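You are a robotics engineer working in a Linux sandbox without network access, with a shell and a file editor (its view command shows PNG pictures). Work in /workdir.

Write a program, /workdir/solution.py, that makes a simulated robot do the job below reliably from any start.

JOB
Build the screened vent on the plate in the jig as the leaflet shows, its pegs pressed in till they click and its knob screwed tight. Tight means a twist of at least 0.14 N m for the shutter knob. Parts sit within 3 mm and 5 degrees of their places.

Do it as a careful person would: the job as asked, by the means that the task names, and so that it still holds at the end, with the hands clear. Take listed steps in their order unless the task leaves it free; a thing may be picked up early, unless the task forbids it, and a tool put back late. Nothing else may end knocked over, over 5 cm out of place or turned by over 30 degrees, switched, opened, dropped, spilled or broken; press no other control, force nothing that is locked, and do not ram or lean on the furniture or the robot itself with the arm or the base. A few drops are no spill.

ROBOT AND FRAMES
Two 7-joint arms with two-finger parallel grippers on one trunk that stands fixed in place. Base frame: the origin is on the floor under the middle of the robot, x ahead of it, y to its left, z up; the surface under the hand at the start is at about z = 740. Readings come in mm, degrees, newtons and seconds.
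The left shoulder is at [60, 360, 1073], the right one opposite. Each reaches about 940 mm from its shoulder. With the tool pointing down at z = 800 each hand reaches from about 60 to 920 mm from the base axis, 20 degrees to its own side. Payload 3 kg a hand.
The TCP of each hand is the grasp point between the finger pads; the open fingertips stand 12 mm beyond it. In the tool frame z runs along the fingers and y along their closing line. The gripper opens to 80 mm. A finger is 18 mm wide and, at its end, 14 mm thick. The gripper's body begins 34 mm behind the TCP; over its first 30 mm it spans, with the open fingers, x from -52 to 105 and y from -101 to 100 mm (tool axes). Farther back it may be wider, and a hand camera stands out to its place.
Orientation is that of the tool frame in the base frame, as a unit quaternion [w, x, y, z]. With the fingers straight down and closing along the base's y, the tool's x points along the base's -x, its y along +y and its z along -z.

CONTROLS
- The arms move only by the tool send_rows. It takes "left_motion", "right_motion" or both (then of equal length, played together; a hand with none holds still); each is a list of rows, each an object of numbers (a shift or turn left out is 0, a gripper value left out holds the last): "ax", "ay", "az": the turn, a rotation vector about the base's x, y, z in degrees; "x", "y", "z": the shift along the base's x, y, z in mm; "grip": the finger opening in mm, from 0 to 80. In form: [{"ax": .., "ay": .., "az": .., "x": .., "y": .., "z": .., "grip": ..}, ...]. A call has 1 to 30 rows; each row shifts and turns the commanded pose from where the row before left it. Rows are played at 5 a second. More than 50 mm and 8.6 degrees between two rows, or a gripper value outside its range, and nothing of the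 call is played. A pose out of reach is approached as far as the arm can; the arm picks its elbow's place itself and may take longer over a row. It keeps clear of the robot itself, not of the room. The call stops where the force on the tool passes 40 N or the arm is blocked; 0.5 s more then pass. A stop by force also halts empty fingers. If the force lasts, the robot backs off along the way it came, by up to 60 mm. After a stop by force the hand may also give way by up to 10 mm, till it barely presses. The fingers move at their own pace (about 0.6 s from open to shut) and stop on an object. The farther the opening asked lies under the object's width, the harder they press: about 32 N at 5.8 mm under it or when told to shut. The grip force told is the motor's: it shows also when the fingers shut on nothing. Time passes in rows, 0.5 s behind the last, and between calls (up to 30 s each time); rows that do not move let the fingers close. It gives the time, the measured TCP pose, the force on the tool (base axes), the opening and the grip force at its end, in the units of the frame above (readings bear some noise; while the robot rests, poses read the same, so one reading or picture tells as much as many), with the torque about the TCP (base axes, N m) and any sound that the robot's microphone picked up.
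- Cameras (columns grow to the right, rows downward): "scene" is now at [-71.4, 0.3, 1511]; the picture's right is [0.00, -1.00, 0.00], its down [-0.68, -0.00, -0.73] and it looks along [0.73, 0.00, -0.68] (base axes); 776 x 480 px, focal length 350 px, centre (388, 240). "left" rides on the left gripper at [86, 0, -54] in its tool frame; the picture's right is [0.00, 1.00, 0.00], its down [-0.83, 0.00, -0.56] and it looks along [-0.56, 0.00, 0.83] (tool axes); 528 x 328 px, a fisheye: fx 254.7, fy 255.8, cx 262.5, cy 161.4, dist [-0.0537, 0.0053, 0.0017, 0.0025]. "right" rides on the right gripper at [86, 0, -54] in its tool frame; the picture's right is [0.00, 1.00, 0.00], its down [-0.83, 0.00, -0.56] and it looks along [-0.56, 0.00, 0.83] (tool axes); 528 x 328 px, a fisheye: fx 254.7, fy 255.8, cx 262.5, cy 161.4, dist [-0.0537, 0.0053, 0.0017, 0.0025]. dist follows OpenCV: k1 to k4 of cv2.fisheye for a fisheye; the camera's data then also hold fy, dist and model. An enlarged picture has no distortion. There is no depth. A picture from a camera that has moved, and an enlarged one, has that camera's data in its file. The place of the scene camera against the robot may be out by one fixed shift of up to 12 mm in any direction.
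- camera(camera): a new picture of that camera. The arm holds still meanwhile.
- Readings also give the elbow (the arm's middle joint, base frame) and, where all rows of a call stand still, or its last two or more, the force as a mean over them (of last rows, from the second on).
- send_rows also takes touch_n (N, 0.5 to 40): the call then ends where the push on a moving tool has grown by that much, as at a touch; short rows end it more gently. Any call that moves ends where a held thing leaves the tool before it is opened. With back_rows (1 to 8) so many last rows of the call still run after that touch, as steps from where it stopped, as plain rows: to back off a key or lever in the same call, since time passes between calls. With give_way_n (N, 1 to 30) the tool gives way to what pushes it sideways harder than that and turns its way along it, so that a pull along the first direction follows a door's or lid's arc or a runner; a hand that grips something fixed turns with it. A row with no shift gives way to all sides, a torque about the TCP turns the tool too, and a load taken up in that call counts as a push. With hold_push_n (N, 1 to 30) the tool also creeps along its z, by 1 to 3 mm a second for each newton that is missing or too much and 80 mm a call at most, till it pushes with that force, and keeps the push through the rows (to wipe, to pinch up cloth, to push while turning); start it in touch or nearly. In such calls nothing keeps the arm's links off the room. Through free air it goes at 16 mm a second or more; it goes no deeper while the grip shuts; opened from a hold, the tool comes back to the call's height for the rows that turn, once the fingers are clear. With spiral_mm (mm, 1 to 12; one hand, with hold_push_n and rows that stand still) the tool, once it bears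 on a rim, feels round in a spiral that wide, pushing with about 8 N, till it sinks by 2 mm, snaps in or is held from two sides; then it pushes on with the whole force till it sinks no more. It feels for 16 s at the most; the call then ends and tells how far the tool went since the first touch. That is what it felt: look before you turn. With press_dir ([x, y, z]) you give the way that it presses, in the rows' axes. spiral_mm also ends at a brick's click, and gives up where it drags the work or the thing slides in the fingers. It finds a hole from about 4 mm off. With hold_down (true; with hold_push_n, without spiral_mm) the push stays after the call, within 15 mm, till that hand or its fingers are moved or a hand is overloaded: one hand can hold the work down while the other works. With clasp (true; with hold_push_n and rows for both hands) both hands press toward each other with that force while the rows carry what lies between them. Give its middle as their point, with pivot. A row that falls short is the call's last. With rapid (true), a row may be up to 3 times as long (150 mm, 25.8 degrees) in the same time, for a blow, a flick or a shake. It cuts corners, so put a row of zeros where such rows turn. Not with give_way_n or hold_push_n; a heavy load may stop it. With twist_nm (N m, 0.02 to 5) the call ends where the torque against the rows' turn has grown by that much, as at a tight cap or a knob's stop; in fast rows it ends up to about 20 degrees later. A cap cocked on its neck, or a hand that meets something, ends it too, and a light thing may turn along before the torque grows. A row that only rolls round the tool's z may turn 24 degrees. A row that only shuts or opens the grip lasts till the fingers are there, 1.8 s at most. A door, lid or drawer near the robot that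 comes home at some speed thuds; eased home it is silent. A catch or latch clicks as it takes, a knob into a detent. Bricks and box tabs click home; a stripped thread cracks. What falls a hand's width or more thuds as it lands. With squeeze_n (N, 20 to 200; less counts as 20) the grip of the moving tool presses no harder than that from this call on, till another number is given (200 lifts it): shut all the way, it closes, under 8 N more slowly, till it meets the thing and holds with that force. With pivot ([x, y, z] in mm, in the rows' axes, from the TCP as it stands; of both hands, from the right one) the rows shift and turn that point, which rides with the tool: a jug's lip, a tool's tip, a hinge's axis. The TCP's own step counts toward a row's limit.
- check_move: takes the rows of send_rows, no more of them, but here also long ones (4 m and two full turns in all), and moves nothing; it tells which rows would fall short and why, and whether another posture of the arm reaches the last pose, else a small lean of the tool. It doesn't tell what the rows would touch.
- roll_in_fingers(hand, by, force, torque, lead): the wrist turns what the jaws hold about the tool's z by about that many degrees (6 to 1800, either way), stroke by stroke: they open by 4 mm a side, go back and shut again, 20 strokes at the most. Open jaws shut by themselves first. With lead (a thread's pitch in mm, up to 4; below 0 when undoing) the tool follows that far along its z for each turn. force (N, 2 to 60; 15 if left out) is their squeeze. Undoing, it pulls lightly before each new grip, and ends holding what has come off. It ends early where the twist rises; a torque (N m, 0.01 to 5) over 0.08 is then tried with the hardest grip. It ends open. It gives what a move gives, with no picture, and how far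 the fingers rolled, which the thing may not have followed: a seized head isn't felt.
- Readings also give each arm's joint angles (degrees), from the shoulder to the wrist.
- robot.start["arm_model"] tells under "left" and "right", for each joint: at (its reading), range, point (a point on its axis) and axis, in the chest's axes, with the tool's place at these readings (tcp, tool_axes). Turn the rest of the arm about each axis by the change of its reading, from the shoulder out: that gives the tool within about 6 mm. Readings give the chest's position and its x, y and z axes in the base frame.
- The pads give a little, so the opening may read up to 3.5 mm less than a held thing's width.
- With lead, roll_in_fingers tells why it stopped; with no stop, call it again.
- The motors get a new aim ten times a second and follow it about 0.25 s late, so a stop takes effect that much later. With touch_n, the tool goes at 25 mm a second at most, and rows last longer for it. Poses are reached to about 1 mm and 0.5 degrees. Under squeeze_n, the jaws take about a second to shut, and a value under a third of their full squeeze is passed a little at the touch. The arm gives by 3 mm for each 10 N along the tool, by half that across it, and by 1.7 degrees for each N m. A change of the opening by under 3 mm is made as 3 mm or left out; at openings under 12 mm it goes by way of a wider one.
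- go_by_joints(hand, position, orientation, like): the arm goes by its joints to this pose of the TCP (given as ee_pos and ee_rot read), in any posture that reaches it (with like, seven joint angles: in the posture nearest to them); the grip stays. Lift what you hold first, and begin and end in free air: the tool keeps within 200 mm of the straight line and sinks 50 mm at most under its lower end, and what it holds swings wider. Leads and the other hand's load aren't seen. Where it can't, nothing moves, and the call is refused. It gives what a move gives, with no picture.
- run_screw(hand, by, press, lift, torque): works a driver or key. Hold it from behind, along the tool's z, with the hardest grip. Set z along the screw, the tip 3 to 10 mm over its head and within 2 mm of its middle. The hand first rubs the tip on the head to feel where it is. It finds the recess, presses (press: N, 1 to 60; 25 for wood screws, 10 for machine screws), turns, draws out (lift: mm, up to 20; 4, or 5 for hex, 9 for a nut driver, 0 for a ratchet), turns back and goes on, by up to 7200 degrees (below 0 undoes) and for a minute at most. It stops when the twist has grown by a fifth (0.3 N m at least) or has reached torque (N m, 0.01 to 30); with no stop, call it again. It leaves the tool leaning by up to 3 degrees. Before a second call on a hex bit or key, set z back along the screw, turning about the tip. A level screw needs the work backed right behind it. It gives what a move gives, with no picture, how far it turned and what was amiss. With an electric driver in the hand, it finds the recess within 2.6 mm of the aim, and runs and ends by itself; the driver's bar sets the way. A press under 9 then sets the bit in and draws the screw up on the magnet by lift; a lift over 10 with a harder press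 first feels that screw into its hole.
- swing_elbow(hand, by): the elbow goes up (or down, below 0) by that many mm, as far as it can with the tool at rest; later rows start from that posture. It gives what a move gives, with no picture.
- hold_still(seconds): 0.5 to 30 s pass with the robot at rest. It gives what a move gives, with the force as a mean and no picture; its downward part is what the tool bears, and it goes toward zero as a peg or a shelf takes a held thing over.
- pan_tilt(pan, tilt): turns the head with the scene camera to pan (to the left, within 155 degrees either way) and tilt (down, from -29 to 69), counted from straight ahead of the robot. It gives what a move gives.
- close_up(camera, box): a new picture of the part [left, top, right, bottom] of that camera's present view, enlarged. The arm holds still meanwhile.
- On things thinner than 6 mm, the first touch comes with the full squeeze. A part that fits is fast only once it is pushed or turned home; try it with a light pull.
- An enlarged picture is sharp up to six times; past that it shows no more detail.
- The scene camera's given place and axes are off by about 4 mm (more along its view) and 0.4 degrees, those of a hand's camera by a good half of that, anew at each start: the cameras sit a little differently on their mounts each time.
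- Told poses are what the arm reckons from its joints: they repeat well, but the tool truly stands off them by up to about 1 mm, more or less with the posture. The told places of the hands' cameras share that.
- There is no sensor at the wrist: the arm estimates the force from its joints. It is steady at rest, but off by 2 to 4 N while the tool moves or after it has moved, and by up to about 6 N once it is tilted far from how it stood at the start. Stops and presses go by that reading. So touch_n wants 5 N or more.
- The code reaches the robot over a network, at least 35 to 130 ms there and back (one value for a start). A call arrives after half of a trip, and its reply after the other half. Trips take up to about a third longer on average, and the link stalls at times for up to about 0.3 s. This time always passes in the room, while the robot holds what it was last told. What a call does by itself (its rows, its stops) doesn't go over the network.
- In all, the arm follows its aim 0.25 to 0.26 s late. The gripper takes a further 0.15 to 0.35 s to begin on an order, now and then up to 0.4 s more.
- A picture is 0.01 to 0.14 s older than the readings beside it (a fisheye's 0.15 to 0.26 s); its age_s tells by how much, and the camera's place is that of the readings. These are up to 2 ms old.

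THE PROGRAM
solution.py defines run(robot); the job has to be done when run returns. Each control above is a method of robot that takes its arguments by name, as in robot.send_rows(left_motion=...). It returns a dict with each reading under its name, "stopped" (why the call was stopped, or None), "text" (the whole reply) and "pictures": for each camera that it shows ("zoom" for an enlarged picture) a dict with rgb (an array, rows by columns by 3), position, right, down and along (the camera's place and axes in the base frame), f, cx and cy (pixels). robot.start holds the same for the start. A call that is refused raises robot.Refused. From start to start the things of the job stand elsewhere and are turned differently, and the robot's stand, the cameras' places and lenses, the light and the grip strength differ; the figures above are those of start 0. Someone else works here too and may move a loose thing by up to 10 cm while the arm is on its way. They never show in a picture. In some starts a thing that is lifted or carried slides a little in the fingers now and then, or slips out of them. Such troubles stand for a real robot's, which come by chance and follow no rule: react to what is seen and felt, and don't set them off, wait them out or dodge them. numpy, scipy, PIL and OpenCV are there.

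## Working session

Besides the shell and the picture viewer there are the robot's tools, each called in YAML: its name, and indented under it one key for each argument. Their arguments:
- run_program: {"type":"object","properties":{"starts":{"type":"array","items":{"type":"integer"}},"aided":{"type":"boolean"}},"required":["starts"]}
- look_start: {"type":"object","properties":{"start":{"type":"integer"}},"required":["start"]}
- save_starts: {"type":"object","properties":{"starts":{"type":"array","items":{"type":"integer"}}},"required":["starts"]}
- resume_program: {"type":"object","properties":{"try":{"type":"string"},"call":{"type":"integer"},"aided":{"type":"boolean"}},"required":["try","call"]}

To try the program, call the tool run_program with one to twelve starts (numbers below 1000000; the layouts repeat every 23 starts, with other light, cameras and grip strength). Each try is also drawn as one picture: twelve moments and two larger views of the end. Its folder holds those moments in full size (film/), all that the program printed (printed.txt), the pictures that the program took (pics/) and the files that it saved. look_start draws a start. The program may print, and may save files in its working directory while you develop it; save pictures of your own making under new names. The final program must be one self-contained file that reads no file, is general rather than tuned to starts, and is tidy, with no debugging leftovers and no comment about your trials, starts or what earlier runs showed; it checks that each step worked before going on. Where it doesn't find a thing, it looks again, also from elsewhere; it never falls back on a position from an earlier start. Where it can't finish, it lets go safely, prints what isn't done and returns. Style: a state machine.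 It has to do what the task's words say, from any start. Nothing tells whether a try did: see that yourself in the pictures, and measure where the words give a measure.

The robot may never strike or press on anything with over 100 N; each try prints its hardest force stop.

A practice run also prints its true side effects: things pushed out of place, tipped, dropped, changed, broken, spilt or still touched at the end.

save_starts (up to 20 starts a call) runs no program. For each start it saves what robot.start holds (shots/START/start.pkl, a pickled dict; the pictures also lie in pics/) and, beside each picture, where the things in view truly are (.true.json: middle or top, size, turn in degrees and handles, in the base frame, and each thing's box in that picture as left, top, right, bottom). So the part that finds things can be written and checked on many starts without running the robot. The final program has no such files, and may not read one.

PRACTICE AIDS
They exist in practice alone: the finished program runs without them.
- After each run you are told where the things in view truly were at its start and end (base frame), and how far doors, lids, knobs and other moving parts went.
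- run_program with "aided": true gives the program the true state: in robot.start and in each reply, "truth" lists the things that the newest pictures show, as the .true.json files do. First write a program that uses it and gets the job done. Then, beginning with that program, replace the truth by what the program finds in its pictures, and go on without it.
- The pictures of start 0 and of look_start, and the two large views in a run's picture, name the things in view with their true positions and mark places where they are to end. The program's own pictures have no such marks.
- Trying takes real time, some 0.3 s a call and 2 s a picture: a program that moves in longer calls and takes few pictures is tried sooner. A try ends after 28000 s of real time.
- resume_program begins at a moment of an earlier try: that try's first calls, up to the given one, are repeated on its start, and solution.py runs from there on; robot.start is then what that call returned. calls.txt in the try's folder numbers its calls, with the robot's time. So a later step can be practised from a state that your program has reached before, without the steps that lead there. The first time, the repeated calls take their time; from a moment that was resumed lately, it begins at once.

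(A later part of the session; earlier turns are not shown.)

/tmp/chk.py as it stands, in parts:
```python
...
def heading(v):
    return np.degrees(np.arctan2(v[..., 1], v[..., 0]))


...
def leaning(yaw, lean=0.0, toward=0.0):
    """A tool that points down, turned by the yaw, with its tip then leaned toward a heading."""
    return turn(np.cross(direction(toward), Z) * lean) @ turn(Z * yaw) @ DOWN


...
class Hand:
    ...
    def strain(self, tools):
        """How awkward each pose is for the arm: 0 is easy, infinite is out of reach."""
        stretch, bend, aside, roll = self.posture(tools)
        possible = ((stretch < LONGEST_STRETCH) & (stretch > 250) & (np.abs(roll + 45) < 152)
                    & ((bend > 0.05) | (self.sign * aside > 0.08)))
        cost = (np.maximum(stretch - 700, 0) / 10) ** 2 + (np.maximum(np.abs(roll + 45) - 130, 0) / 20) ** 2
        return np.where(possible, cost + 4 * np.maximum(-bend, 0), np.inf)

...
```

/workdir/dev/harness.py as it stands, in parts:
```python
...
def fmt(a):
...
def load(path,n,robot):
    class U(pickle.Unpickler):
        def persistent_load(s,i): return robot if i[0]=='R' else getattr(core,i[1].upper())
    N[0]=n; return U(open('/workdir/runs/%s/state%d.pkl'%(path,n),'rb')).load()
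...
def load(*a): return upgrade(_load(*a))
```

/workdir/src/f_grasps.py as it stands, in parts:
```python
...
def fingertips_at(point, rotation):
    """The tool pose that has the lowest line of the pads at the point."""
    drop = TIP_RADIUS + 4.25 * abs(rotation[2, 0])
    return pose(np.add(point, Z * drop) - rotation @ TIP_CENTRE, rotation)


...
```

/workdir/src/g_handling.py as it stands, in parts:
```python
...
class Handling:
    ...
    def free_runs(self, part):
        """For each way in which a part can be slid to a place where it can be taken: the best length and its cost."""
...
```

```bash
cd /workdir && cat src/e_bench.py; cat dev/harness.py
```

```text
# ---------------------------------------------------------------- what stands on the bench

TABLE_HEIGHT = 740.0
TABLE = Boxes.spanning((250, 1400, -900, 900, 640, TABLE_HEIGHT))
HEADROOM = Boxes.spanning((250, 1400, -900, 900, 640, TABLE_HEIGHT + 28))
FIRST_VIEW, SECOND_VIEW = {"slant": 28}, {"slant": 11, "aside": 0.25}
WORK_MIDDLE, WORK_HALF = np.array([700, 0, TABLE_HEIGHT]), np.array([310, 580])


class Habit(NamedTuple):
    """How a shape lies: its stances as (height, tilt), the yaws that look different, the least score of a true fit,
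    and the heights of what it is looked for on, besides the table."""
    stances: tuple
    yaws: range
    least_score: float
    perches: tuple = ()


HABITS = {
    JIG: Habit(((PLATE_HIGH, 0),), range(-90, 90, 3), 0.5),
    RACK: Habit(((0, 0),), range(0, 180, 3), 0.35),
    STAND: Habit(((0, 0),), range(0, 180, 3), 0.3),
    LEAFLET: Habit(((0, 0),), range(-30, 31, 3), 0.2),
    SCREEN: Habit(((0, 0), (14, 0)), range(0, 180, 3), 0.55, (28,)),
    SHUTTER: Habit(((0, 0), (10, 0)), range(0, 180, 3), 0.42, (28,)),
    GUIDE: Habit(((0, 0),), range(0, 180, 3), 0.37, (14, 35)),
    KNOB: Habit(((0, 0), (11, 80), (KNOB_HIGH, 180)), range(0, 360, 15), 0.45, (14, 28, 42)),
    PEG: Habit(((8, 82),), range(0, 360, 10), 0.36, (14, 28, 42)),
}


def lying(shape, place, yaw, stance=0):
    """The pose of a shape that lies on the table."""
    height, tilt = HABITS[shape].stances[stance]
    return pose((*place[:2], TABLE_HEIGHT + height), turn(Z * yaw) @ turn(Y * tilt))


def laid_flat(shape, t):
    """The most similar pose in which the shape lies on the table."""
    poses = [lying(shape, t[:3, 3], heading(t[:3, 1]) - 90, stance) for stance in range(len(HABITS[shape].stances))]
    return min(poses, key=lambda flat: apart(flat, t)[1])


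def square(middle, half):
    return middle + np.array([(a * half, b * half, 0) for a in SIDES for b in SIDES])


def spot(shape, view, middle, half, cell, blockers, count, perched=True):
    """The likeliest poses of a shape that lies within an area, on the table or on top of the blockers."""
    habit, found = HABITS[shape], []
    tops = blockers.corners()[..., 2].max(1, initial=0) - TABLE_HEIGHT
    for floor in (0, *habit.perches * perched):
        perches = blockers[np.abs(tops - floor) <= 7]
        if floor and not (perches.distance(middle) < 1.5 * max(half) + 30).any():
            continue
        for stance, (_, tilt) in enumerate(habit.stances[:1] if floor and not shape.turned else habit.stances):
            yaws = habit.yaws if tilt % 180 or not shape.turned else (0,)
            poses = [raised(lying(shape, (0, 0), yaw, stance), floor) for yaw in yaws]
            level = apply(poses[0], shape.boxes.middle[0])[2] if shape is not LEAFLET else TABLE_HEIGHT + 50
            found += [(score, t) for score, t in
                      detect(shape, view, poses, middle, half, level, cell, blockers[tops > floor + 7], count)
                      if not floor or (perches.distance(t[:3, 3]) < 20).any()]
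    return sorted(found, key=lambda entry: -entry[0])[:count]


def settle(shape, start, views, blockers):
    """Fits a shape that lies level or leans on something, whichever way round."""
    level = pose(start[:3, 3], laid_flat(shape, start)[:3, :3])
    levels = [level, turned(level, Z * 180, level[:3, 3])] if shape is GUIDE else [level]
    flat = best_of(fit(shape, t, views, blockers, (5, 5, 3, 0, 0, 5)) for t in levels)
    if shape in (JIG, RACK, STAND):
        return flat
    leans = ([(0, -20, 11), (0, 0, 0), (0, 11, 0), (0, 22, 0), (0, 33, 0)] if shape is PEG else
             itertools.product((-6, 0, 6), (-7, 0, 7), [0]))
    starts = [raised(flat.pose @ pose(rotation=turn((roll, pitch, 0))), lift) for roll, pitch, lift in leans]
    leaning_fit = best_of(fit(shape, t, views, blockers) for t in [start, *starts])
    return flat if flat.score > leaning_fit.score - 0.04 else leaning_fit


def sightings(shape, starts, views, blockers, strictness):
    """The fits from the starts that can be believed, best first. A peg is also no darker than what is around it."""
    def pale(t):
        view, points = views[0], apply(t, np.outer([-31, -27, -23, -19, -15, -2, -1, 0, 1, 2], Z))
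        shades = sample(view.shade.mean(2), view.project(points)[None])[0, view.shows(points, blockers)]
        return len(shades) > 3 and np.percentile(shades, 25) > 0.8 * np.percentile(view.shade.mean(2), 60)

    fits = [settle(shape, t, views, blockers) for t in starts]
    return sorted((found for found in fits if found.score > strictness * HABITS[shape].least_score
                   and (shape is not PEG or pale(found.pose))), key=lambda found: -found.score)


class Thing:
    """A shape at a pose, which is rough until it has been seen from close by and does not count while it is missing.

    A part is started once it is on its seat, and built in once it sits right. Misses counts the tries to take it that
    failed, and bad grasps are the tool poses at which they did. Members are the things that it is made up of, if any.
    """

    def __init__(self, shape, t=None, members=()):
        self.shape, self.pose, self.members, self.rough, self.missing = shape, t, members, True, t is None
        self.started, self.built_in, self.misses, self.bad_grasps, self.vain_searches = False, False, 0, [], 0

    @property
    def strictness(self):
        """A thing that stays missing may be one that shows poorly, so less is asked of its fit."""
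        return 0.9 ** np.clip(self.vain_searches, 1, 3)

    @property
    def boxes(self):
        return self.shape.boxes.at(self.pose)

    @property
    def corners(self):
        return self.boxes.corners().reshape(-1, 3)

    @property
    def middle(self):
        return self.corners.mean(0)

    def put(self, t):
        """Takes the pose; a turned part's frame is spun so that its y axis is level."""
        level = np.cross(Z, t[:3, 2])
        if self.shape.turned and np.linalg.norm(level) > 0.2:
            t = pose(t[:3, 3], np.column_stack([np.cross(unit(level), t[:3, 2]), unit(level), t[:3, 2]]))
        self.pose = t


class Bench:
    """The things on the bench, and the looking that finds them."""

    def __init__(self, link):
        self.link, self.things = link, []
        self.hands = [Hand(link, "left"), Hand(link, "right")]
        self.scene_camera = camera_pose(link.lenses["scene"])
        self.scene_shift = np.zeros(3)

    def all(self, shape):
        return [thing for thing in self.things if thing.shape is shape and not thing.missing]

    def standing(self, without):
        held = [hand.part for hand in self.hands]
        return [thing for thing in self.things if not thing.missing and thing not in (*without, *held)]

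    def loose(self, near=None, within=0):
        """The parts that lie about; or those within a distance of a given part, nearest first."""
        parts = [part for part in self.standing([near]) if part.shape in PARTS and not part.started]
        if near is None:
            return parts
        gaps = {part: near.shape.boxes.clearance(near.pose, part.boxes, within)[0] for part in parts}
        return sorted((part for part in parts if gaps[part] < within), key=gaps.get)

    def boxes(self, *without):
        return sum((thing.boxes for thing in self.standing(without)), NOTHING)

    def blockers(self, *without):
        """The boxes that are known to block the sight."""
        return sum((thing.shape.screens.at(thing.pose) if len(thing.shape.screens) else thing.boxes
                    for thing in self.standing(without) if not thing.rough), NOTHING)

    def has_room(self, thing, t, slack):
        """Whether a thing could be at a pose without sinking into the table or into what is known to stand there."""
        twins = [other.middle for other in self.all(thing.shape) if other is not thing and not other.rough]
        rebate = GUIDE_REBATE * (thing.shape in (GUIDE, SHUTTER))
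        return (thing.shape.boxes.clearance(t, self.blockers(thing) + TABLE)[0] > -slack - rebate
                and all(np.linalg.norm(middle - Thing(thing.shape, t).middle) > 9 for middle in twins))

    def park(self, hand, unwind=False):
        if apart(hand.aim, hand.home)[0] > 20:
            try:
                hand.travel(hand.home, self.boxes() + HEADROOM)
            except OutOfReach:
                hand.move(raised(hand.aim, max(hand.home[2, 3] - hand.aim[2, 3], 0)))
                unwind = True
        if unwind or hand.wound_up:
            hand.unwind()

    def travel(self, hand, target):
        """Brings a hand to a pose over the bench, with the other one out of the way."""
        self.park(next(other for other in self.hands if other is not hand))
        if hand.wound_up:
            self.park(hand)
        try:
            hand.travel(target, self.boxes() + HEADROOM)
        except OutOfReach:
            self.park(hand, unwind=True)
            hand.travel(target, self.boxes() + HEADROOM)

    def nearest_hand(self, point):
        return min(self.hands, key=lambda hand: np.linalg.norm(point - hand.shoulder))

    def look_down(self, point, half, slant=22, aside=0.0):
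        """A view from above of a square about the point, which lies at that slant and aside from the tool's z."""
        hand = self.nearest_hand(point)
        toward, obstacles = hand.outward(point), self.boxes() + HEADROOM
        first_lean = np.clip((np.linalg.norm((point - hand.shoulder)[:2]) - 500) / 10, 0, 30)
        for extra, less, more in itertools.product((0, 35, 70), (0, 10, 20), (0, -8, 8, -16)):
            rotation = leaning(toward + 180 + 20 * hand.sign, first_lean + more, toward)
            back = -rotation @ turn(-Y * (slant - less)) @ Z + aside * hand.sign * direction(toward + 90)
            eye = point + (max(190.0, 2.1 * half) + extra) * back
            target = pose(eye - rotation @ CAMERA_MOUNT[:3, 3], rotation)
            if np.isfinite(hand.strain(target)[0]) and hand_boxes(80).clearance(target, obstacles)[0] > 13:
                break
        if hand.gap < 70:
            hand.grip(80)
        self.travel(hand, target)
        return hand.look(square(point, half))

    def measure(self, thing, guess=None):
        """Looks from two sides at a thing, where it was last seen or is guessed to be; tells whether it is there."""
        shape, blockers = thing.shape, self.blockers(thing)
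        scope = (70, 70) if shape is STAND else (25, 25) if shape.turned else (35, 35)
        views, starts = [], [thing.pose if guess is None else guess]
        for way, strictness, slack in ((FIRST_VIEW, 1.0, 14), (SECOND_VIEW, 0.93, 6)):
            views.append(self.look_down(Thing(shape, starts[0]).middle, shape.radius + 15, **way))
            starts += [t for _, t in spot(shape, views[-1], starts[0][:3, 3], scope, 2 - shape.turned, blockers, 4)]
            seen = [found for found in sightings(shape, starts, views, blockers, strictness * thing.strictness)
                    if self.has_room(thing, found.pose, slack)]
            log('   seen', len(views), fmt(seen[0]) if seen else None, truth(shape.name, (seen[0].pose if seen else starts[0])[:3, 3]))
            if not seen:
                return False
            starts = [found.pose for found in seen[:2]]
        thing.put(starts[0])
        thing.rough = thing.missing = False
        level = laid_flat(shape, thing.pose)
        if thing.pose[2, 3] - level[2, 3] < 2.8 and apart(level, thing.pose)[1] < 0.5:
            thing.put(fit(shape, level, views, blockers, (3, 3, 0, 0, 0, 2)).pose)
        return True

    def locate(self, thing):
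        thing.started = False
        if not self.measure(thing):
            raise Trouble(f"the {thing.shape.name} is no longer where it was")

    def scene_view(self, middle, half):
        for hand in self.hands:
            self.park(hand)
        corners = middle + np.array([(a * half[0], b * half[1], 0) for a in SIDES for b in SIDES])
        picture = self.link.zoom("scene", shifted(self.scene_camera, self.scene_shift), corners)
        return View(picture, shifted(camera_pose(picture), self.scene_shift))

    def guesses(self, shape, views, count):
        """Likely places of a shape in the scene camera's views, given with the areas that they cover; best first."""
        small, blockers, found, kept = shape.turned, self.boxes(), [], []
        tilt = 4 if shape in (SHUTTER, PEG) else 0
        for view, middle, half in views:
            for score, t in spot(shape, view, middle, half, 1.5 if small else 3, blockers, 5 if small else 70, False):
                better = fit(shape, t, [view], blockers, (6, 6, 0, tilt, tilt, 5), 2.5 if small else 6)
                found.append((score * better.score, better.pose))
        for _, t in sorted(found, key=lambda entry: -entry[0]):
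            if (all(apart(t, other)[0] > 0.6 * shape.radius for other in kept)
                    and (shape in (SCREEN, SHUTTER, STAND) or shape.boxes.clearance(t, blockers)[0] > -9)):
                kept.append(t)
        return kept[:count]

    def overview(self):
        return [(self.scene_view(WORK_MIDDLE, WORK_HALF), WORK_MIDDLE, WORK_HALF)]

    def tiles(self):
        half = WORK_HALF / (2, 4)
        middles = [WORK_MIDDLE + (a * half[0], b * half[1], 0) for a in SIDES for b in (-3, -1, 1, 3)]
        return [(self.scene_view(middle, half + 20), middle, half + 5) for middle in middles]

    def sweep(self, thing):
        """Searches the bench with the hands' cameras, outward from where the thing was last seen; gives its guesses."""
        shape, around = thing.shape, WORK_MIDDLE if thing.pose is None else thing.middle
        nudge = 35 * direction(140 * thing.vain_searches) * (thing.vain_searches > 0)
        places = [nudge + (x, y, TABLE_HEIGHT + 10) for x in (430, 590, 750, 900) for y in range(-510, 511, 170)]
        for place in sorted(places, key=lambda place: np.linalg.norm(place - around)):
            view, blockers = self.look_down(place, 75 + shape.radius), self.blockers()
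            starts = [t for _, t in spot(shape, view, place, (90, 90), 1.2 if shape.turned else 2.5, blockers, 5)]
            yield from (found.pose for found in sightings(shape, starts, [view], blockers, thing.strictness))

    def search(self, shape):
        """Looks for the things of a shape that are missing: first with the head, then with the hands."""
        wanted = [thing for thing in self.things if thing.shape is shape and thing.missing]
        if not wanted:
            return
        guesses = self.guesses(shape, self.tiles() if shape.turned else self.overview(), len(wanted) + 3)
        for guess in itertools.chain(guesses, self.sweep(wanted[0])):
            known = any(np.linalg.norm(other.middle - Thing(shape, guess).middle) < 14 for other in self.all(shape))
            if not known and self.measure(wanted[0], guess):
                wanted.pop(0)
            if not wanted:
                return
        for thing in wanted:
            thing.vain_searches += 1

    def take_stock(self, doubtful):
        """Measures anew the parts that may have moved, and searches for all that are missing."""
        for part in doubtful:
            part.rough = True
        for part in doubtful:
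            part.missing = not self.measure(part)
        for shape in PARTS:
            self.search(shape)

    def survey(self):
        """Finds the fixtures and the parts. The jig, seen from close by, tells how far the head's camera is out."""
        def guess(shape, middle=WORK_MIDDLE, half=WORK_HALF):
            poses = self.guesses(shape, [(view, middle, half)], 1)
            if not poses:
                raise Trouble(f"the {shape.name} was not found")
            self.things.append(Thing(shape, poses[0]))
            return self.things[-1]

        self.things, self.scene_shift = [], np.zeros(3)
        view = self.scene_view(WORK_MIDDLE, WORK_HALF)
        jig, rack, screen, _ = (guess(shape) for shape in (JIG, RACK, SCREEN, SHUTTER))
        stand, rough_place = guess(STAND, screen.middle, (110, 110)), jig.pose[:3, 3]
        guess(LEAFLET, rough_place + 160 * X, (110, 220))
        if not (self.measure(jig) or any(self.measure(jig, t) for t in self.sweep(jig))):
            raise Trouble("the jig was not found")
        self.scene_shift = np.clip(jig.pose[:3, 3] - rough_place, -30, 30) * [1, 1, 0]
        for thing in self.things[1:]:
            thing.pose = shifted(thing.pose, self.scene_shift)
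        self.measure(rack)
        self.take_stock(self.loose())
        self.measure(stand)
        self.things += [Thing(shape) for shape in (GUIDE, GUIDE, KNOB, PEG, PEG, PEG, PEG)]
        self.take_stock([])
"""dev only: logs calls, draws fits, saves state for resume"""
import sys,time,pickle,os,traceback,contextlib
import core
from core import *
LOG=open('log.txt','w',buffering=1); N=[0]; DRAWN=[]; DEPTH=[0]; TRUTH=[None]
def log(*a): print('%4d'%N[0],' '*DEPTH[0],*a,file=LOG)
core.log=log
def fmt(a):
    if isinstance(a,np.ndarray):
        if a.shape==(4,4): return '<%.1f %.1f %.1f y%.1f z%s>'%(*a[:3,3],heading(a[:3,1])-90,np.round(a[:3,2],2).tolist())
        return str(np.round(a,1).tolist()) if a.size<7 else 'arr'
    if isinstance(a,Thing): return a.shape.name+fmt(a.pose)
    if isinstance(a,Shape): return a.name
    if isinstance(a,Hand): return a.side
    if isinstance(a,Fit): return 'Fit %.2f/%.2f %s'%(a.score,a.share,fmt(a.pose))
    if isinstance(a,Plan): return 'Plan %.1f %s g%s op%.0f goal%s'%(a.cost,fmt(a.hand),fmt(a.grasp),a.opening,fmt(a.goal))
    if isinstance(a,(float,np.floating)): return '%.2f'%a
    if isinstance(a,(bool,np.bool_,int,str,type(None))): return str(a)
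    if isinstance(a,(list,tuple)) and len(a)<4 and type(a) in (list,tuple): return '['+', '.join(map(fmt,a))+']'
    return '.'
class Proxy:
    def __init__(s,r): s.r=r; s.start=r.start; s.Refused=r.Refused
    def __getattr__(s,n):
        if n.startswith('__') or n=='r': raise AttributeError(n)
        def f(**k):
            N[0]+=1; r=getattr(s.r,n)(**k)
            if n!='close_up':
                h='left' if 'left_motion' in k or k.get('hand')=='left' else 'right'
                o={a:b for a,b in k.items() if not a.endswith('motion')}
                extra=[l for l in r['text'].split('\n') if not l.startswith(('left_','right_','clock','chest','head','left joints','right joints')) and l.strip()]
                if o or r['stopped'] or any(w in r['text'] for w in ('heard','click','thud','crack','short')) or VERBOSE:
                    log('  >',n,h,len(k.get(h+'_motion',[])),o,r[h+'_ee_pos'],'F',r[h+'_contact_force'],'T',r[h+'_torque'],'gap',r[h+'_finger_gap'],' | '.join(extra)[:260])
            if 'heard' in r['text'] and not SEEN: SEEN.append(1); log('KEYS',{k:v for k,v in r.items() if not k.startswith(('left','right','chest','text','truth','pictures'))})
            if r.get('truth'): TRUTH[0]=r['truth']
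            return r
        return f
VERBOSE=False; SEEN=[]
def trace(owner,names):
    for n in names.split():
        def mk(f,n):
            def g(*a,**k):
                args=' '.join(fmt(x) for x in list(a)+list(k.values()) if fmt(x)!='.'); t0=time.process_time()
                if n.lower() not in QUIET: log(n,args)
                DEPTH[0]+=1
                try: r=f(*a,**k)
                finally: DEPTH[0]-=1
                if r is not None and fmt(r)!='.': log(' =',n if n in QUIET else '',fmt(r),'(%.0fs)'%(time.process_time()-t0) if time.process_time()-t0>4 else '')
                return r
            return g
        if hasattr(owner,n): setattr(owner,n,mk(getattr(owner,n),n))
QUIET=set('recognise plan_direct plan_by_stages see_held see_thing'.split())
_fit=core.fit
def fit2(shape,start,views,blockers=NOTHING,*a,**k):
    F=_fit(shape,start,views,blockers,*a,**k)
    for v in views:
        b=v.__dict__.setdefault('best',{})
        if shape.name not in b or F.score>b[shape.name][1].score: b[shape.name]=(shape,F,blockers)
    return F
core.fit=fit2
_init=View.__init__
def flush(keep=0):
    os.makedirs('v',exist_ok=True)
    while len(DRAWN)>keep:
        n,v=DRAWN.pop(0); im=rgb_of(v); txt=str(n)
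        for sh,F,bl in v.__dict__.get('best',{}).values(): draw(im,v,sh,F.pose,blockers=bl); txt+=' %s %.2f'%(sh.name[:3],F.score)
        cv2.imwrite('v/%04d.jpg'%n,label(im,txt)[...,::-1])
        if v.tool is not None: pickle.dump(dict(rgb=rgb_of(v),f=v.f,cx=v.centre[0],cy=v.centre[1],camera=v.camera,tool=v.tool,blockers=(v.blockers.middle,v.blockers.axes,v.blockers.half),best={k:(F.pose,F.score) for k,(s,F,b) in v.__dict__.get('best',{}).items()},truth=v.truth),open('v/%04d.pkl'%n,'wb')) if KEEP else None
KEEP=True
def init2(s,*a,**k): _init(s,*a,**k); s.truth=TRUTH[0]; DRAWN.append((N[0],s)); flush(12)
View.__init__=init2
class P(pickle.Pickler):
    def persistent_id(s,o): return ('S',o.name) if isinstance(o,Shape) else ('R',) if isinstance(o,Proxy) else None
def save(job): P(open('state%d.pkl'%N[0],'wb')).dump(job)
def load(path,n,robot):
    class U(pickle.Unpickler):
        def persistent_load(s,i): return robot if i[0]=='R' else getattr(core,i[1].upper())
    N[0]=n; return U(open('/workdir/runs/%s/state%d.pkl'%(path,n),'rb')).load()
trace(Bench,'measure take_stock')
trace(Hand,"calibrate"); trace(Handling,"plan_push push plan_direct plan_by_stages see_thing plan_at pick set_down let_go line_up fetch"); core.fmt=fmt
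@contextlib.contextmanager
def session():
    try: yield
    except Exception: log(traceback.format_exc()); print(traceback.format_exc()[-600:])
    finally: flush()
def truth(name,near=None):
    L=[t for t in TRUTH[0] or [] if name in t['name']]
    if not L: return None
    t=min(L,key=lambda t:np.linalg.norm(np.array(t['centre'])-near)) if near is not None else L[0]
    return '%s yaw%s tilt%s %s'%(t['centre'],t['yaw'],t['tilt'],t['foot_top_z'])
core.truth=truth
def again(j,f,*a):
    for k in range(3):
        try: return f(*a)
        except Trouble as e:
            log('TROUBLE',e)
            for h in j.bench.hands:
                if h.part and h.gap>5: raise
                if h.part:
                    p=h.part; h.part=None; h.move(raised(h.aim,40),12); h.grip(80)

_step=Job.step
def step(s,state):
    s.now=state; log('STATE',state.name); save(s); return _step(s,state)
Job.step=step
def go(robot,run=None,n=None):
  with session():
    if run: j=load(run,n,Proxy(robot)); j.bench.link.readings=robot.start; j.work(j.now)
    else: Job(Proxy(robot)).work()
def twist_test():
    "after tightening: log torque against angle"
    _t=Job.tighten
    def t(j):
        r=_t(j); part=j.knob.part; plan=j.plan_strokes(pose(part.pose[:3,3]*[1,1,0]+Z*(j.jig.pose[2,3]+SHUTTER_THICK))); h=plan.hand
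        j.bench.travel(h,raised(plan.goal@plan.grasp,HOVER)); view=h.look(part.boxes.grown(60).corners())
        axis=j.handling.see_thing(view,part,plan.goal).pose[:3,3]; h.grip(plan.opening); h.shift(view.tool,pose(axis)@plan.grasp,5,touch_n=9); h.grip(0); t0=h.tool
        for by in [0]+[1.5]*6+[4]*8+[-4]*3:
            h.follow([turned(h.aim,-Z*by,axis)],turn_pace=3,rest=3); h.look(square(axis,40)); h.play([{}]*2)
            log('tw',round(apart(t0,h.tool)[1],1),h.reading('torque'),h.reading('finger_force'),h.gap,truth('knob'),truth('shutter'),j.bench.link.readings.get('heard'))
        h.grip(plan.opening); h.move(raised(h.aim,HOVER),12); return r
    Job.tighten=t
def drops(robot,**wanted):
    "dev only: lets parts go in mid-travel to practise the recovery; wanted = shape name -> chance per travel, most drops"
    rng=np.random.default_rng(int(abs(robot.start['right_ee_pos'][0]*1000+robot.start['left_ee_pos'][1]*10))); left={k:v[1] for k,v in wanted.items()}
    _travel,_play=Hand.travel,Hand.play; armed=[False]
    def travel(s,*a):
        n=s.part.shape.name if s.part else None
        armed[0]=bool(left.get(n)) and rng.random()<wanted[n][0]
        try: return _travel(s,*a)
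        finally: armed[0]=False
    def play(s,rows,**o):
        if armed[0] and len(rows)>7:
            armed[0]=False; left[s.part.shape.name]-=1; k=int(rng.integers(1,len(rows)-4)); rows=[dict(r) for r in rows[:k+4]]; rows[k]['grip']=min(80,s.gap+12)
            _play(s,rows,**o); _play(s,[{'grip':0}]); s.aim=s.tool; log('DROP',s.part.shape.name,fmt(s.tool)); return 'dropped '+s.part.shape.name
        return _play(s,rows,**o)
    Hand.travel,Hand.play=travel,play
def upgrade(j):
    for t in j.bench.things: t.__dict__.setdefault('bad_grasps',[])
    for s in [j.screen,j.shutter,j.far_guide,j.near_guide,j.knob,*j.pegs]: s.__dict__.setdefault('pushes',s.__dict__.get('presses',0))
    return j
_load=load
def load(*a): return upgrade(_load(*a))
```

View /workdir/runs/047_start121/film.png

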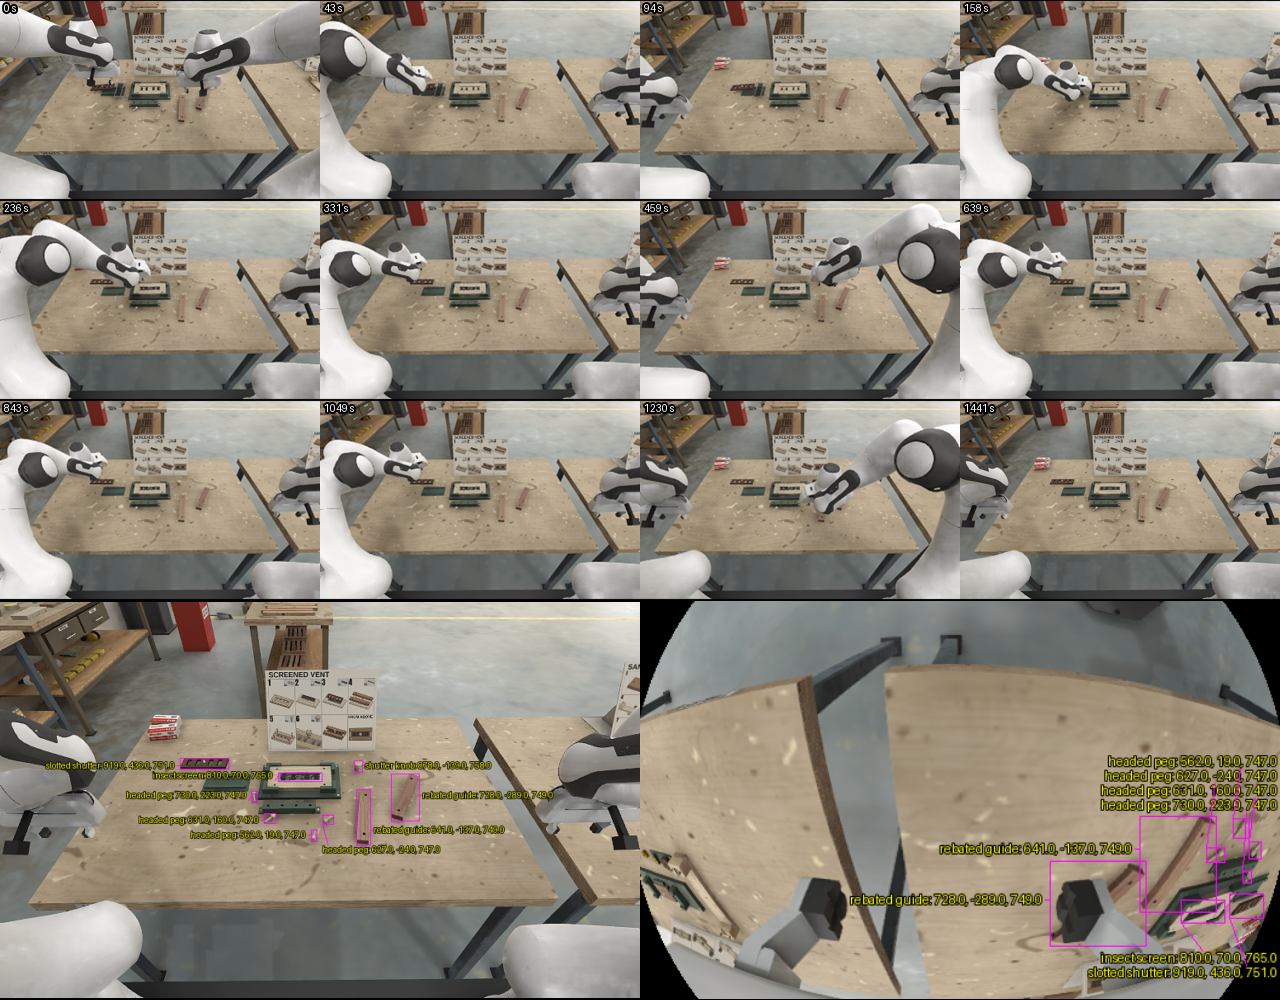

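View /workdir/runs/047_start121/v/0164.jpg

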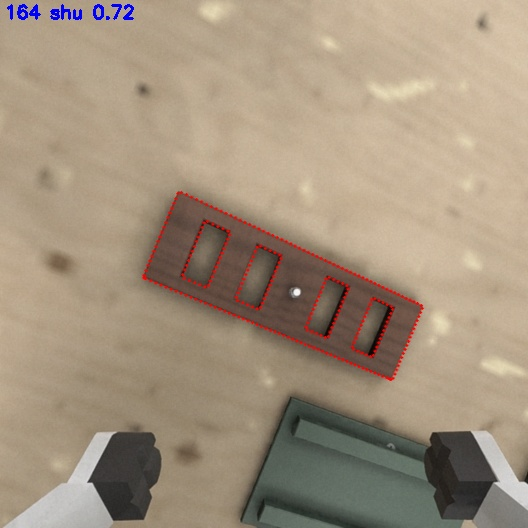

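```bash
cd /workdir && cat src/b_shapes.py; cat dev/core.py; ls /tmp/w | head -80
```

```text
# ---------------------------------------------------------------- shapes


def line(a, b, spacing=3.0):
    """Points along an edge, with its direction."""
    a, b = np.array(a, float), np.array(b, float)
    count = max(2, int(np.linalg.norm(b - a) / spacing))
    points = a + (b - a) * ((np.arange(count) + 0.5) / count)[:, None]
    return np.hstack([points, np.tile(unit(b - a), (count, 1))])


def rectangle(x0, x1, y0, y1, z, spacing=3.0):
    corners = [(x0, y0, z), (x1, y0, z), (x1, y1, z), (x0, y1, z)]
    return np.vstack([line(corners[i - 1], corners[i], spacing) for i in range(4)])


def ring(x, y, z, radius, count=16):
    angles = np.arange(count) * 2 * np.pi / count
    c, s, zero = np.cos(angles), np.sin(angles), np.zeros(count)
    return np.stack([x + radius * c, y + radius * s, z + zero, -s, c, zero], 1)


def block(x0, x1, y0, y1, z0, z1, spacing=3.0):
    return np.vstack([rectangle(x0, x1, y0, y1, z, spacing) for z in (z0, z1)]
                     + [line((x, y, z0), (x, y, z1), spacing) for x in (x0, x1) for y in (y0, y1)])


class Shape:
    """A rigid thing: the boxes that hold it, its edges, and the (z, radius) profile of a turned part of it."""

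    def __init__(self, name, boxes, edges=(), profile=(), screens=None):
        self.name, self.boxes = name, boxes
        self.edges = np.vstack([np.zeros((0, 6)), *edges])
        self.profile = np.reshape(profile, (-1, 2)).astype(float)
        self.turned = len(self.profile) > 0
        self.screens = (boxes if screens is None else screens).grown(-0.15)
        self.radius = np.linalg.norm(boxes.corners(), axis=2).max()

    def outline(self, eye):
        """The points and directions of the edges that show from an eye in the shape's own frame."""
        edges = np.vstack([self.edges, *self._turned_edges(eye)])
        hidden = self.screens.hide(edges[:, :3], eye)
        if self.turned:
            rays = edges[:, None, :3] + unit(eye - edges[:, :3])[:, None] * np.geomspace(0.7, 45, 22)[:, None]
            radius = np.interp(rays[..., 2], *self.profile.T, left=0, right=0)
            hidden |= (np.hypot(rays[..., 0], rays[..., 1]) < radius - 0.12).any(1)
        return edges[~hidden, :3], edges[~hidden, 3:]

    def _turned_edges(self, eye):
        """The rings that are sharp or lie on the silhouette, and the silhouette's lines between them."""
        normals = np.vstack([(-1, 0), unit(np.diff(self.profile, axis=0))[:, ::-1] * [-1, 1], (1, 0)])
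        for (z, radius), below, above in zip(self.profile, normals, normals[1:]):
            edge = ring(0, 0, z, radius, int(radius * 4) + 4)
            sight = np.column_stack([np.full(len(edge), eye[2] - z), edge[:, :2] @ eye[:2] / radius - radius])
            yield edge[((sight @ below) * (sight @ above) < 0) | (below @ above < 0.5)]
        for (z0, r0), (z1, r1) in zip(self.profile, self.profile[1:]):
            cosine = (r0 + (r1 - r0) / (z1 - z0) * (eye[2] - z0)) / max(np.hypot(*eye[:2]), 1e-6)
            if abs(cosine) < 1 and z1 - z0 > 1:
                for side in (-1, 1):
                    out = direction(heading(eye) + side * np.degrees(np.arccos(cosine)))
                    yield line(out * r0 + Z * z0, out * r1 + Z * z1, 1.2)


SIDES = (-1, 1)
SLOTS = (-57.5, -23.7, 23.7, 57.5)
HOLE_X, HOLE_Y = 43.0, 85.0
SCREEN_THICK, SHUTTER_THICK, STUD_HIGH, GUIDE_THICK = 5.0, 11.0, 11.0, 18.0
GUIDE_HOLE, GUIDE_REBATE = 3.5, 6.0
PEG_HEAD, PEG_LONG = 12.0, 42.0
KNOB_HIGH = 37.0

# The jig's frame lies in the middle of the plate's top, x across the plate and away from the robot.
PLATE_HIGH = 28.0
POSTS = [span for a in SIDES for b in SIDES for span in
         ((a * 57.8, a * 70, b * 70, b * 122.3, -16, 10), (a * 29.5, a * 70, b * 110.3, b * 122.3, -16, 10))]
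JIG = Shape(
    "jig",
    Boxes.spanning((-88, 88, -140, 140, -PLATE_HIGH, -16), (-57.5, 57.5, -110, 110, -16, 0), *POSTS),
    [rectangle(-57.5, 57.5, -110, 110, 0), rectangle(-88, 88, -140, 140, -16, 6),
     rectangle(-23.6, 23.6, -75.6, 75.6, 0)]
    + [ring(a * HOLE_X, b * HOLE_Y, 0, 4.1) for a in SIDES for b in SIDES]
    + [rectangle(-17.8, 17.8, y - 7.8, y + 7.8, -5.5) for y in SLOTS],
    screens=Boxes.spanning((-88, 88, -140, 140, -PLATE_HIGH, -16), *POSTS,
                           *[(a * 23.6, a * 57.5, -110, 110, -16, 0) for a in SIDES],
                           *[(-57.5, 57.5, b * 75.6, b * 110, -16, 0) for b in SIDES]))

# The other frames lie in the middle of the thing's underside, x along its length.
RACK = Shape("rack", Boxes.spanning((-85, 85, -14, 14, 0, 28), (-100, 100, -14, 14, 0, 6)),
             [rectangle(-85, 85, -14, 14, 28), rectangle(-100, 100, -14, 14, 6)]
             + [ring(x, 0, 28, 4.6, 10) for x in (-67.5, -22.5, 22.5, 67.5)])
STAND = Shape("stand", Boxes.spanning((-80, 80, -45, 45, 0, 5), *[(-72, 72, a * 24, a * 36, 5, 14) for a in SIDES]),
              [rectangle(-80, 80, -45, 45, 5)] + [rectangle(-72, 72, a * 24, a * 36, 14, 6) for a in SIDES])
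LEAFLET_LEAN = pose(rotation=turn(Y * 26))
LEAFLET = Shape("leaflet", Boxes.spanning((-8, 8, -212, 212, 0, 300)).at(LEAFLET_LEAN),
                [line(*apply(LEAFLET_LEAN, [(0, y0, z0), (0, y1, z1)]), 5) for y0, z0, y1, z1 in
                 [(-202, 0, 202, 0), (-194, 7, 194, 7), (-194, 136, 194, 136)]
                 + [(y, 7, y, 136) for y in (-202, -194, -97, 0, 97, 194, 202)]], screens=NOTHING)
SCREEN = Shape("screen", Boxes.spanning((-75, 75, -23, 23, 0, SCREEN_THICK)),
               [block(-75, 75, -23, 23, 0, SCREEN_THICK), rectangle(-70, 70, -18, 18, SCREEN_THICK)])
SHUTTER = Shape("shutter",
                Boxes.spanning((-85, 85, -27, 27, 0, SHUTTER_THICK),
                               (-3, 3, -3, 3, SHUTTER_THICK, SHUTTER_THICK + STUD_HIGH)),
                [block(-85, 85, -27, 27, 0, SHUTTER_THICK)]
                + [rectangle(x - 8, x + 8, -18, 18, SHUTTER_THICK) for x in SLOTS])
GUIDE = Shape("guide", Boxes.spanning((-110, 110, -18, 18, 0, GUIDE_THICK)),
              [rectangle(-109.7, 109.7, -17.65, 17.65, GUIDE_THICK), line((-110, 18, 0), (110, 18, 0)),
               line((-102, -18, 11.3), (102, -18, 11.3))]
              + [line((x, y, 0), (x, y, GUIDE_THICK)) for x in (-110, 110) for y in (-18, 18)]
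              + [line((x, -18, 0), (x, 18, 0)) for x in (-110, 110)]
              + [ring(a * HOLE_Y, GUIDE_HOLE, GUIDE_THICK, 4.5, 24) for a in SIDES])
KNOB = Shape("knob", Boxes.spanning((-11, 11, -11, 11, 0, 18), (-15.5, 15.5, -15.5, 15.5, 18, KNOB_HIGH)),
             profile=[(0, 11), (17, 10), (22.5, 15.5), (33.5, 15.5), (KNOB_HIGH, 11)], screens=NOTHING)

# A peg's frame lies in the middle of its head, z pointing away from its tip.
PEG_TIP = PEG_LONG - PEG_HEAD / 2
PEG = Shape("peg", Boxes.spanning((-8, 8, -8, 8, -6, 6), (-4, 4, -4, 4, -PEG_TIP, -6)),
            profile=[(-PEG_TIP, 2.6), (1.6 - PEG_TIP, 4), (-6.01, 4), (-6, 8), (3.6, 8), (6, 5.6)], screens=NOTHING)
PARTS = SCREEN, SHUTTER, GUIDE, KNOB, PEG

GUIDE_X = 39.5
GUIDE_SEATS = [pose(X * side * GUIDE_X, turn(Z * -side * 90)) for side in SIDES]
JIG_WITH_GUIDES = Shape(
    "jig with guides", sum((GUIDE.boxes.at(seat) for seat in GUIDE_SEATS), JIG.screens.grown(0.15)),
    [JIG.edges] + [np.hstack([apply(seat, GUIDE.edges[:, :3]), GUIDE.edges[:, 3:] @ seat[:3, :3].T])
                   for seat in GUIDE_SEATS])
SHUTTER_IN_GUIDES = Shape(
    "shutter in guides",
    Boxes.spanning((-85, 85, -27, 27, 0, SHUTTER_THICK),
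                   *[(-110, 110, a * (GUIDE_X - 17.65), a * (GUIDE_X + 17.65), 0, GUIDE_THICK) for a in SIDES]),
    [line((x, -18, SHUTTER_THICK), (x, 18, SHUTTER_THICK), 2) for x in (-85, 85, *np.add.outer(SLOTS, (-8, 8)).flat)]
    + [line((-70, y, GUIDE_THICK), (70, y, GUIDE_THICK))
       for y in np.outer(SIDES, (GUIDE_X - 17.65, GUIDE_X + 17.65)).flat])

# The hand's shapes are given in the tool frame.
CAMERA_MOUNT = pose((85.6, 0, -55), turn(Y * -34.23) @ np.column_stack([Y, -X, Z]))
PALM = Boxes.spanning((-20, 20, -102, 102, -50, -34), (-31, 31, -104, 104, -125, -50), (-53, -28, -18, 18, -85, -44))
WRIST = Boxes.spanning((-50, 50, -85, 85, -190, -113), (-70, 70, -70, 70, -290, -190))
CAMERA_BODY = (Boxes.spanning((-15, 15, -14, 14, -27, 0)).at(CAMERA_MOUNT)
               + Boxes.spanning((20, 80, -6, 6, -98, -68)))


def finger_boxes(gap):
    steps = ((8.8, 0, 14, -6.4, 9), (6, 0, 14, 9, 11.5), (10, 7, 20, -15, -6.4), (10.5, 10, 25.5, -36, -15))
    return Boxes.spanning(*[(-wide, wide, side * (gap / 2 + y0), side * (gap / 2 + y1), z0, z1)
                            for wide, y0, y1, z0, z1 in steps for side in SIDES])


def hand_boxes(gap):
    return finger_boxes(gap) + PALM + WRIST + CAMERA_BODY


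def finger_shape(gap):
    """The edges of the fingertips, in the frame of the hand's camera."""
    ends = np.array([((8.75, 0.5, -6.3), (8.75, 7.3, -6.3)), ((-8.75, 0.5, -6.3), (-8.75, 7.3, -6.3)),
                     ((7.7, 8.22, -6.3), (-7.7, 8.22, -6.3)), ((8.7, 9.2, -5.8), (8.7, 9.2, 6.7)),
                     ((8.2, 0.5, 9.1), (8.2, 12, 9.1)), ((8.7, 14.04, -5.8), (8.7, 14.04, 6.7))]) + Y * gap / 2
    seen = inverse(CAMERA_MOUNT)
    return Shape("fingers", finger_boxes(gap).at(seen),
                 [line(*apply(seen, pair * [1, side, 1]), 0.5) for pair in ends for side in SIDES], screens=NOTHING)
import glob as _g
for _f in sorted(_g.glob('/workdir/src/[a-z]_*.py')): exec(compile(open(_f).read(),_f,'exec'))
import pickle
def W(n,im): cv2.imwrite(n,np.ascontiguousarray(im[...,::-1]))
def rgb_of(v): return v.shade.astype('u1')
def draw(im,view,shape,t,col=(255,0,0),blockers=NOTHING):
    p,w=view.outline(shape,t,blockers)
    for u in view.project(p): cv2.circle(im,(int((u[0]-.5)*16),int((u[1]-.5)*16)),14,col,-1,cv2.LINE_AA,4)
    return im
def tile(ims,cols,size=None):
    if size: ims=[cv2.resize(i,(int(i.shape[1]*size/i.shape[0]),size),interpolation=cv2.INTER_AREA) for i in ims]
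    H=max(i.shape[0] for i in ims); Wd=max(i.shape[1] for i in ims); M=np.zeros((H*((len(ims)+cols-1)//cols),Wd*cols,3),'u1')
    for k,i in enumerate(ims): M[k//cols*H:k//cols*H+i.shape[0],k%cols*Wd:k%cols*Wd+i.shape[1]]=i
    return M
def label(im,s): cv2.putText(im,s,(4,18),0,0.6,(0,0,255),2); return im
def show(t): return '%7.1f %7.1f %6.1f yaw %6.1f z:%s'%(*t[:3,3],heading(t[:3,0]),np.round(t[:3,2],3))
def campose(z): return pose(z['position'],np.column_stack([z['right'],z['down'],z['along']]))
def calib(zs):
    V=[View(z,np.eye(4)) for z in zs]; sh=finger_shape(80)
    F=max((fit(sh,pose(p),V,freedom=(3,3,4,.25,.25,.25),reach=1.5) for p in itertools.product((-2.5,0,2.5),(-2.5,0,2.5),(-5,0,5))),key=lambda f:f.score)
    return inverse(fit(sh,F.pose,V,freedom=(3,3,4,.25,.25,.25),reach=.8).pose)
def mkview(z,C=np.eye(4)):
    cam=campose(z)
    if 'tool' not in z: return View(z,cam)
    T=cam@inverse(CAMERA_MOUNT); return View(z,cam@C,(finger_boxes(z['gap']).grown(.7)+PALM[:2]).at(T),T)
np.set_printoptions(suppress=True,linewidth=160)
feas.py
gstat.py
gstat2.py
log.txt
sc.py
sc2.py
t1.py
t2.py
t3.py
t4.py
t5.py
t6.py
t7.py
t8.py
t9.py
v
wide.py
```

```bash
cd /tmp/w && cat > t10.py <<'E'
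import sys; sys.path.insert(0,'/workdir/dev')
from harness import *
j=load('047_start121',162,None); H=j.handling; B=j.bench
for t in B.things: print(fmt(t))
p=B.all(SHUTTER)[0]
print('runs')
for way,run,c in H.free_runs(p): print(round(heading(way)),run,round(c,1))
h=B.hands[0]
for lean in (0,14,20,26,32,40,50):
    for yaw in (0,90,180,270):
        xs=np.arange(800,1050,2.)
        T=np.array([fingertips_at((x,436,745),leaning(yaw,lean,5)) for x in xs])
        ok=np.isfinite(h.strain(T)); print(lean,yaw,xs[ok].max() if ok.any() else None,end=' | ')
    print()
E
python t10.py; cat feas.py
```

```text
jig<809.4 71.8 768.0 y-0.1 z[0.0, -0.0, 1.0]>
rack<670.0 100.9 740.0 y89.8 z[-0.0, -0.0, 1.0]>
screen<809.5 71.4 762.5 y-89.9 z[0.0, 0.0, 1.0]>
shutter<917.4 436.7 740.0 y89.1 z[0.0, -0.0, 1.0]>
stand<809.2 331.2 740.0 y90.0 z[-0.0, -0.0, 1.0]>
leaflet<999.9 -2.2 740.0 y0.9 z[0.0, -0.0, 1.0]>
guide<639.4 -136.9 740.0 y-187.5 z[0.0, -0.0, 1.0]>
guide<727.0 -288.3 740.0 y-25.1 z[0.0, -0.0, 1.0]>
knob<877.5 -137.9 739.6 y0.1 z[-0.01, -0.02, 1.0]>
peg<744.1 226.7 748.0 y12.0 z[0.97, 0.21, 0.14]>
peg<640.4 150.3 748.0 y-44.3 z[0.71, -0.69, 0.14]>
peg<546.2 21.4 748.0 y-186.6 z[-0.98, 0.11, 0.14]>
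peg<615.7 -13.1 748.0 y-226.4 z[-0.68, 0.72, 0.14]>
runs
120 140 2.0
0 0 848.0 | 0 90 848.0 | 0 180 848.0 | 0 270 848.0 | 
14 0 894.0 | 14 90 894.0 | 14 180 894.0 | 14 270 894.0 | 
20 0 910.0 | 20 90 910.0 | 20 180 910.0 | 20 270 910.0 | 
26 0 922.0 | 26 90 922.0 | 26 180 922.0 | 26 270 922.0 | 
32 0 932.0 | 32 90 932.0 | 32 180 932.0 | 32 270 932.0 | 
40 0 942.0 | 40 90 942.0 | 40 180 942.0 | 40 270 942.0 | 
50 0 None | 50 90 None | 50 180 None | 50 270 None | 
import sys,time; sys.path.insert(0,'/workdir/dev')
from harness import *
j=load('030_start9',456,None); H=j.handling; B=j.bench
all_things=list(B.things); J0=j.jig.pose.copy(); P0={t:t.pose.copy() for t in all_things}
def setup(x,y,upto):
    T=pose((x,y,768)); B.things=[j.jig]; j.jig.pose=T
    for t in all_things:
        if t.shape in (RACK,STAND): t.pose=T@inverse(J0)@P0[t]; B.things.append(t)
        if t.shape is LEAFLET: t.pose=pose((x+155,y,740)); B.things.append(t)
    for s in [j.screen,j.shutter,j.far_guide,j.near_guide,*j.pegs][:upto]:
        s.part.pose=s.goals(T,-1.2*X*(s is j.shutter))[0][0]; B.things.append(s.part)
def end(seat,g,goals): return min(c.min() for c,_ in H.endings(Thing(seat.shape,np.eye(4)),g,goals).values())
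def tr(f):
    try: return f().cost
    except Trouble: return np.inf
for x in (810,813):
  for y in (-80,-30,-15,0,20):
    r=[]
    setup(x,y,0); r.append(end(j.screen,bar_grasps(SCREEN,(3.2,)),j.screen.goals(j.jig.pose,Z*4.3)))
    setup(x,y,1); r.append(end(j.shutter,bar_grasps(SHUTTER,(8,6)),j.shutter.goals(j.jig.pose,-1.2*X)))
    setup(x,y,2); r.append(end(j.far_guide,*j.guide_task(j.far_guide)))
    setup(x,y,3); r.append(tr(lambda:H.plan_at(j.shutter.part.pose,round_grasps(14,6,range(-30,31,10)),[j.shutter.part]))); r.append(end(j.near_guide,*j.guide_task(j.near_guide)))
    for k,s in enumerate(j.pegs):
        setup(x,y,4+k); r.append(end(s,*j.peg_task(s))); r.append(tr(lambda:H.plan_at(pose(apply(j.jig.pose,s.place+Z*6.5)),pointing_poses())))
    setup(x,y,8); r.append(end(j.knob,*j.knob_task())); j.knob.part=Thing(KNOB,pose((x,y,784))); r.append(tr(lambda:j.plan_strokes(pose((x,y,784)))))
    print(x,'%4d'%y,' '.join('%4.1f'%v for v in r))
```

```bash
cd /workdir && nproc && for d in runs/*; do f=$(grep -m1 -n "STATE SCREEN" $d/log.txt 2>/dev/null | awk '{print $2}'); s=${d##*start}; [ -n "$f" ] && [ -f $d/state$f.pkl ] && echo "$((s%23)) ${d##*/} $f"; done | sort -n -k1,1 -s | awk '{a[$1]=$0} END{for(k in a) print a[k]}' | sort -n > /tmp/w/layouts.txt; cat /tmp/w/layouts.txt; grep -l "no longer where" runs/*/log.txt | wc -l; grep -h -B2 "no longer where" runs/04[0-7]*/log.txt runs/03*/log.txt | grep -E "seen" | cut -c1-150 | head -40
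```

```text
2
0 047_start115 100
1 046_start116 77
2 046_start117 91
3 046_start118 78
4 047_start119 81
5 046_start120 98
6 047_start121 76
7 046_start145 140
8 036_start54 83
9 038_start78 78
10 038_start79 80
11 036_start57 95
12 036_start58 94
13 037_start59 78
14 034_start14 125
15 037_start61 78
16 037_start62 160
17 037_start63 99
18 037_start64 76
19 035_start19 94
20 047_start112 77
21 046_start113 76
22 046_start114 101
20
 692       seen 1 None [642.0, -145.0, 758.0] yaw47.0 tilt180 [740.0, 777.0]
 692       seen 1 None [642.0, -145.0, 758.0] yaw47.0 tilt180 [740.0, 777.0]
 698       seen 1 None [807.0, 90.0, 793.0] yaw86.0 tilt100 [770.0, 816.0]
 698       seen 1 None [807.0, 90.0, 793.0] yaw86.0 tilt100 [770.0, 816.0]
 692       seen 1 None [642.0, -145.0, 758.0] yaw47.0 tilt180 [740.0, 777.0]
 515       seen 1 None [605.0, -177.0, 747.0] yaw-48.0 tilt82 [734.0, 760.0]
 172      seen 1 None [697.0, 94.0, 747.0] yaw-23.0 tilt82 [734.0, 759.0]
 172       seen 1 None [835.0, 376.0, 751.0] yaw165.0 tilt0 [740.0, 762.0]
 470       seen 1 None [482.0, 293.0, 749.0] yaw25.0 tilt0 [740.0, 758.0]
 218      seen 1 None [906.0, -190.0, 747.0] yaw143.0 tilt82 [733.0, 760.0]
 230      seen 1 None [702.0, 147.0, 747.0] yaw-103.0 tilt82 [733.0, 760.0]
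 342      seen 1 None [899.0, -174.0, 747.0] yaw90.0 tilt82 [734.0, 759.0]
 513      seen 1 None [885.0, -206.0, 747.0] yaw-74.0 tilt82 [733.0, 760.0]
 122       seen 1 None [919.0, 436.0, 751.0] yaw89.0 tilt0 [740.0, 762.0]
 578       seen 1 None [534.0, 0.0, 754.0] yaw104.0 tilt76 [730.0, 778.0]
 254       seen 1 None [720.0, -364.0, 749.0] yaw-174.0 tilt0 [740.0, 758.0]
 296       seen 1 None [850.0, -325.0, 749.0] yaw6.0 tilt0 [740.0, 758.0]
 174      seen 1 None [697.0, 94.0, 747.0] yaw-23.0 tilt82 [734.0, 759.0]
 221      seen 1 None [699.0, 142.0, 747.0] yaw110.0 tilt82 [734.0, 759.0]
 250      seen 2 None [847.0, -30.0, 777.0] yaw-90.0 tilt0 [768.0, 786.0]
 401      seen 2 None [847.0, -30.0, 777.0] yaw-90.0 tilt0 [768.0, 786.0]
 556      seen 2 None [847.0, -30.0, 777.0] yaw-90.0 tilt0 [768.0, 786.0]
 643      seen 2 None [847.0, -30.0, 777.0] yaw-90.0 tilt0 [768.0, 786.0]
 183       seen 1 None [654.0, -253.0, 749.0] yaw-2.0 tilt0 [740.0, 758.0]
 950       seen 1 None [780.0, -32.0, 749.0] yaw7.0 tilt0 [740.0, 758.0]
```

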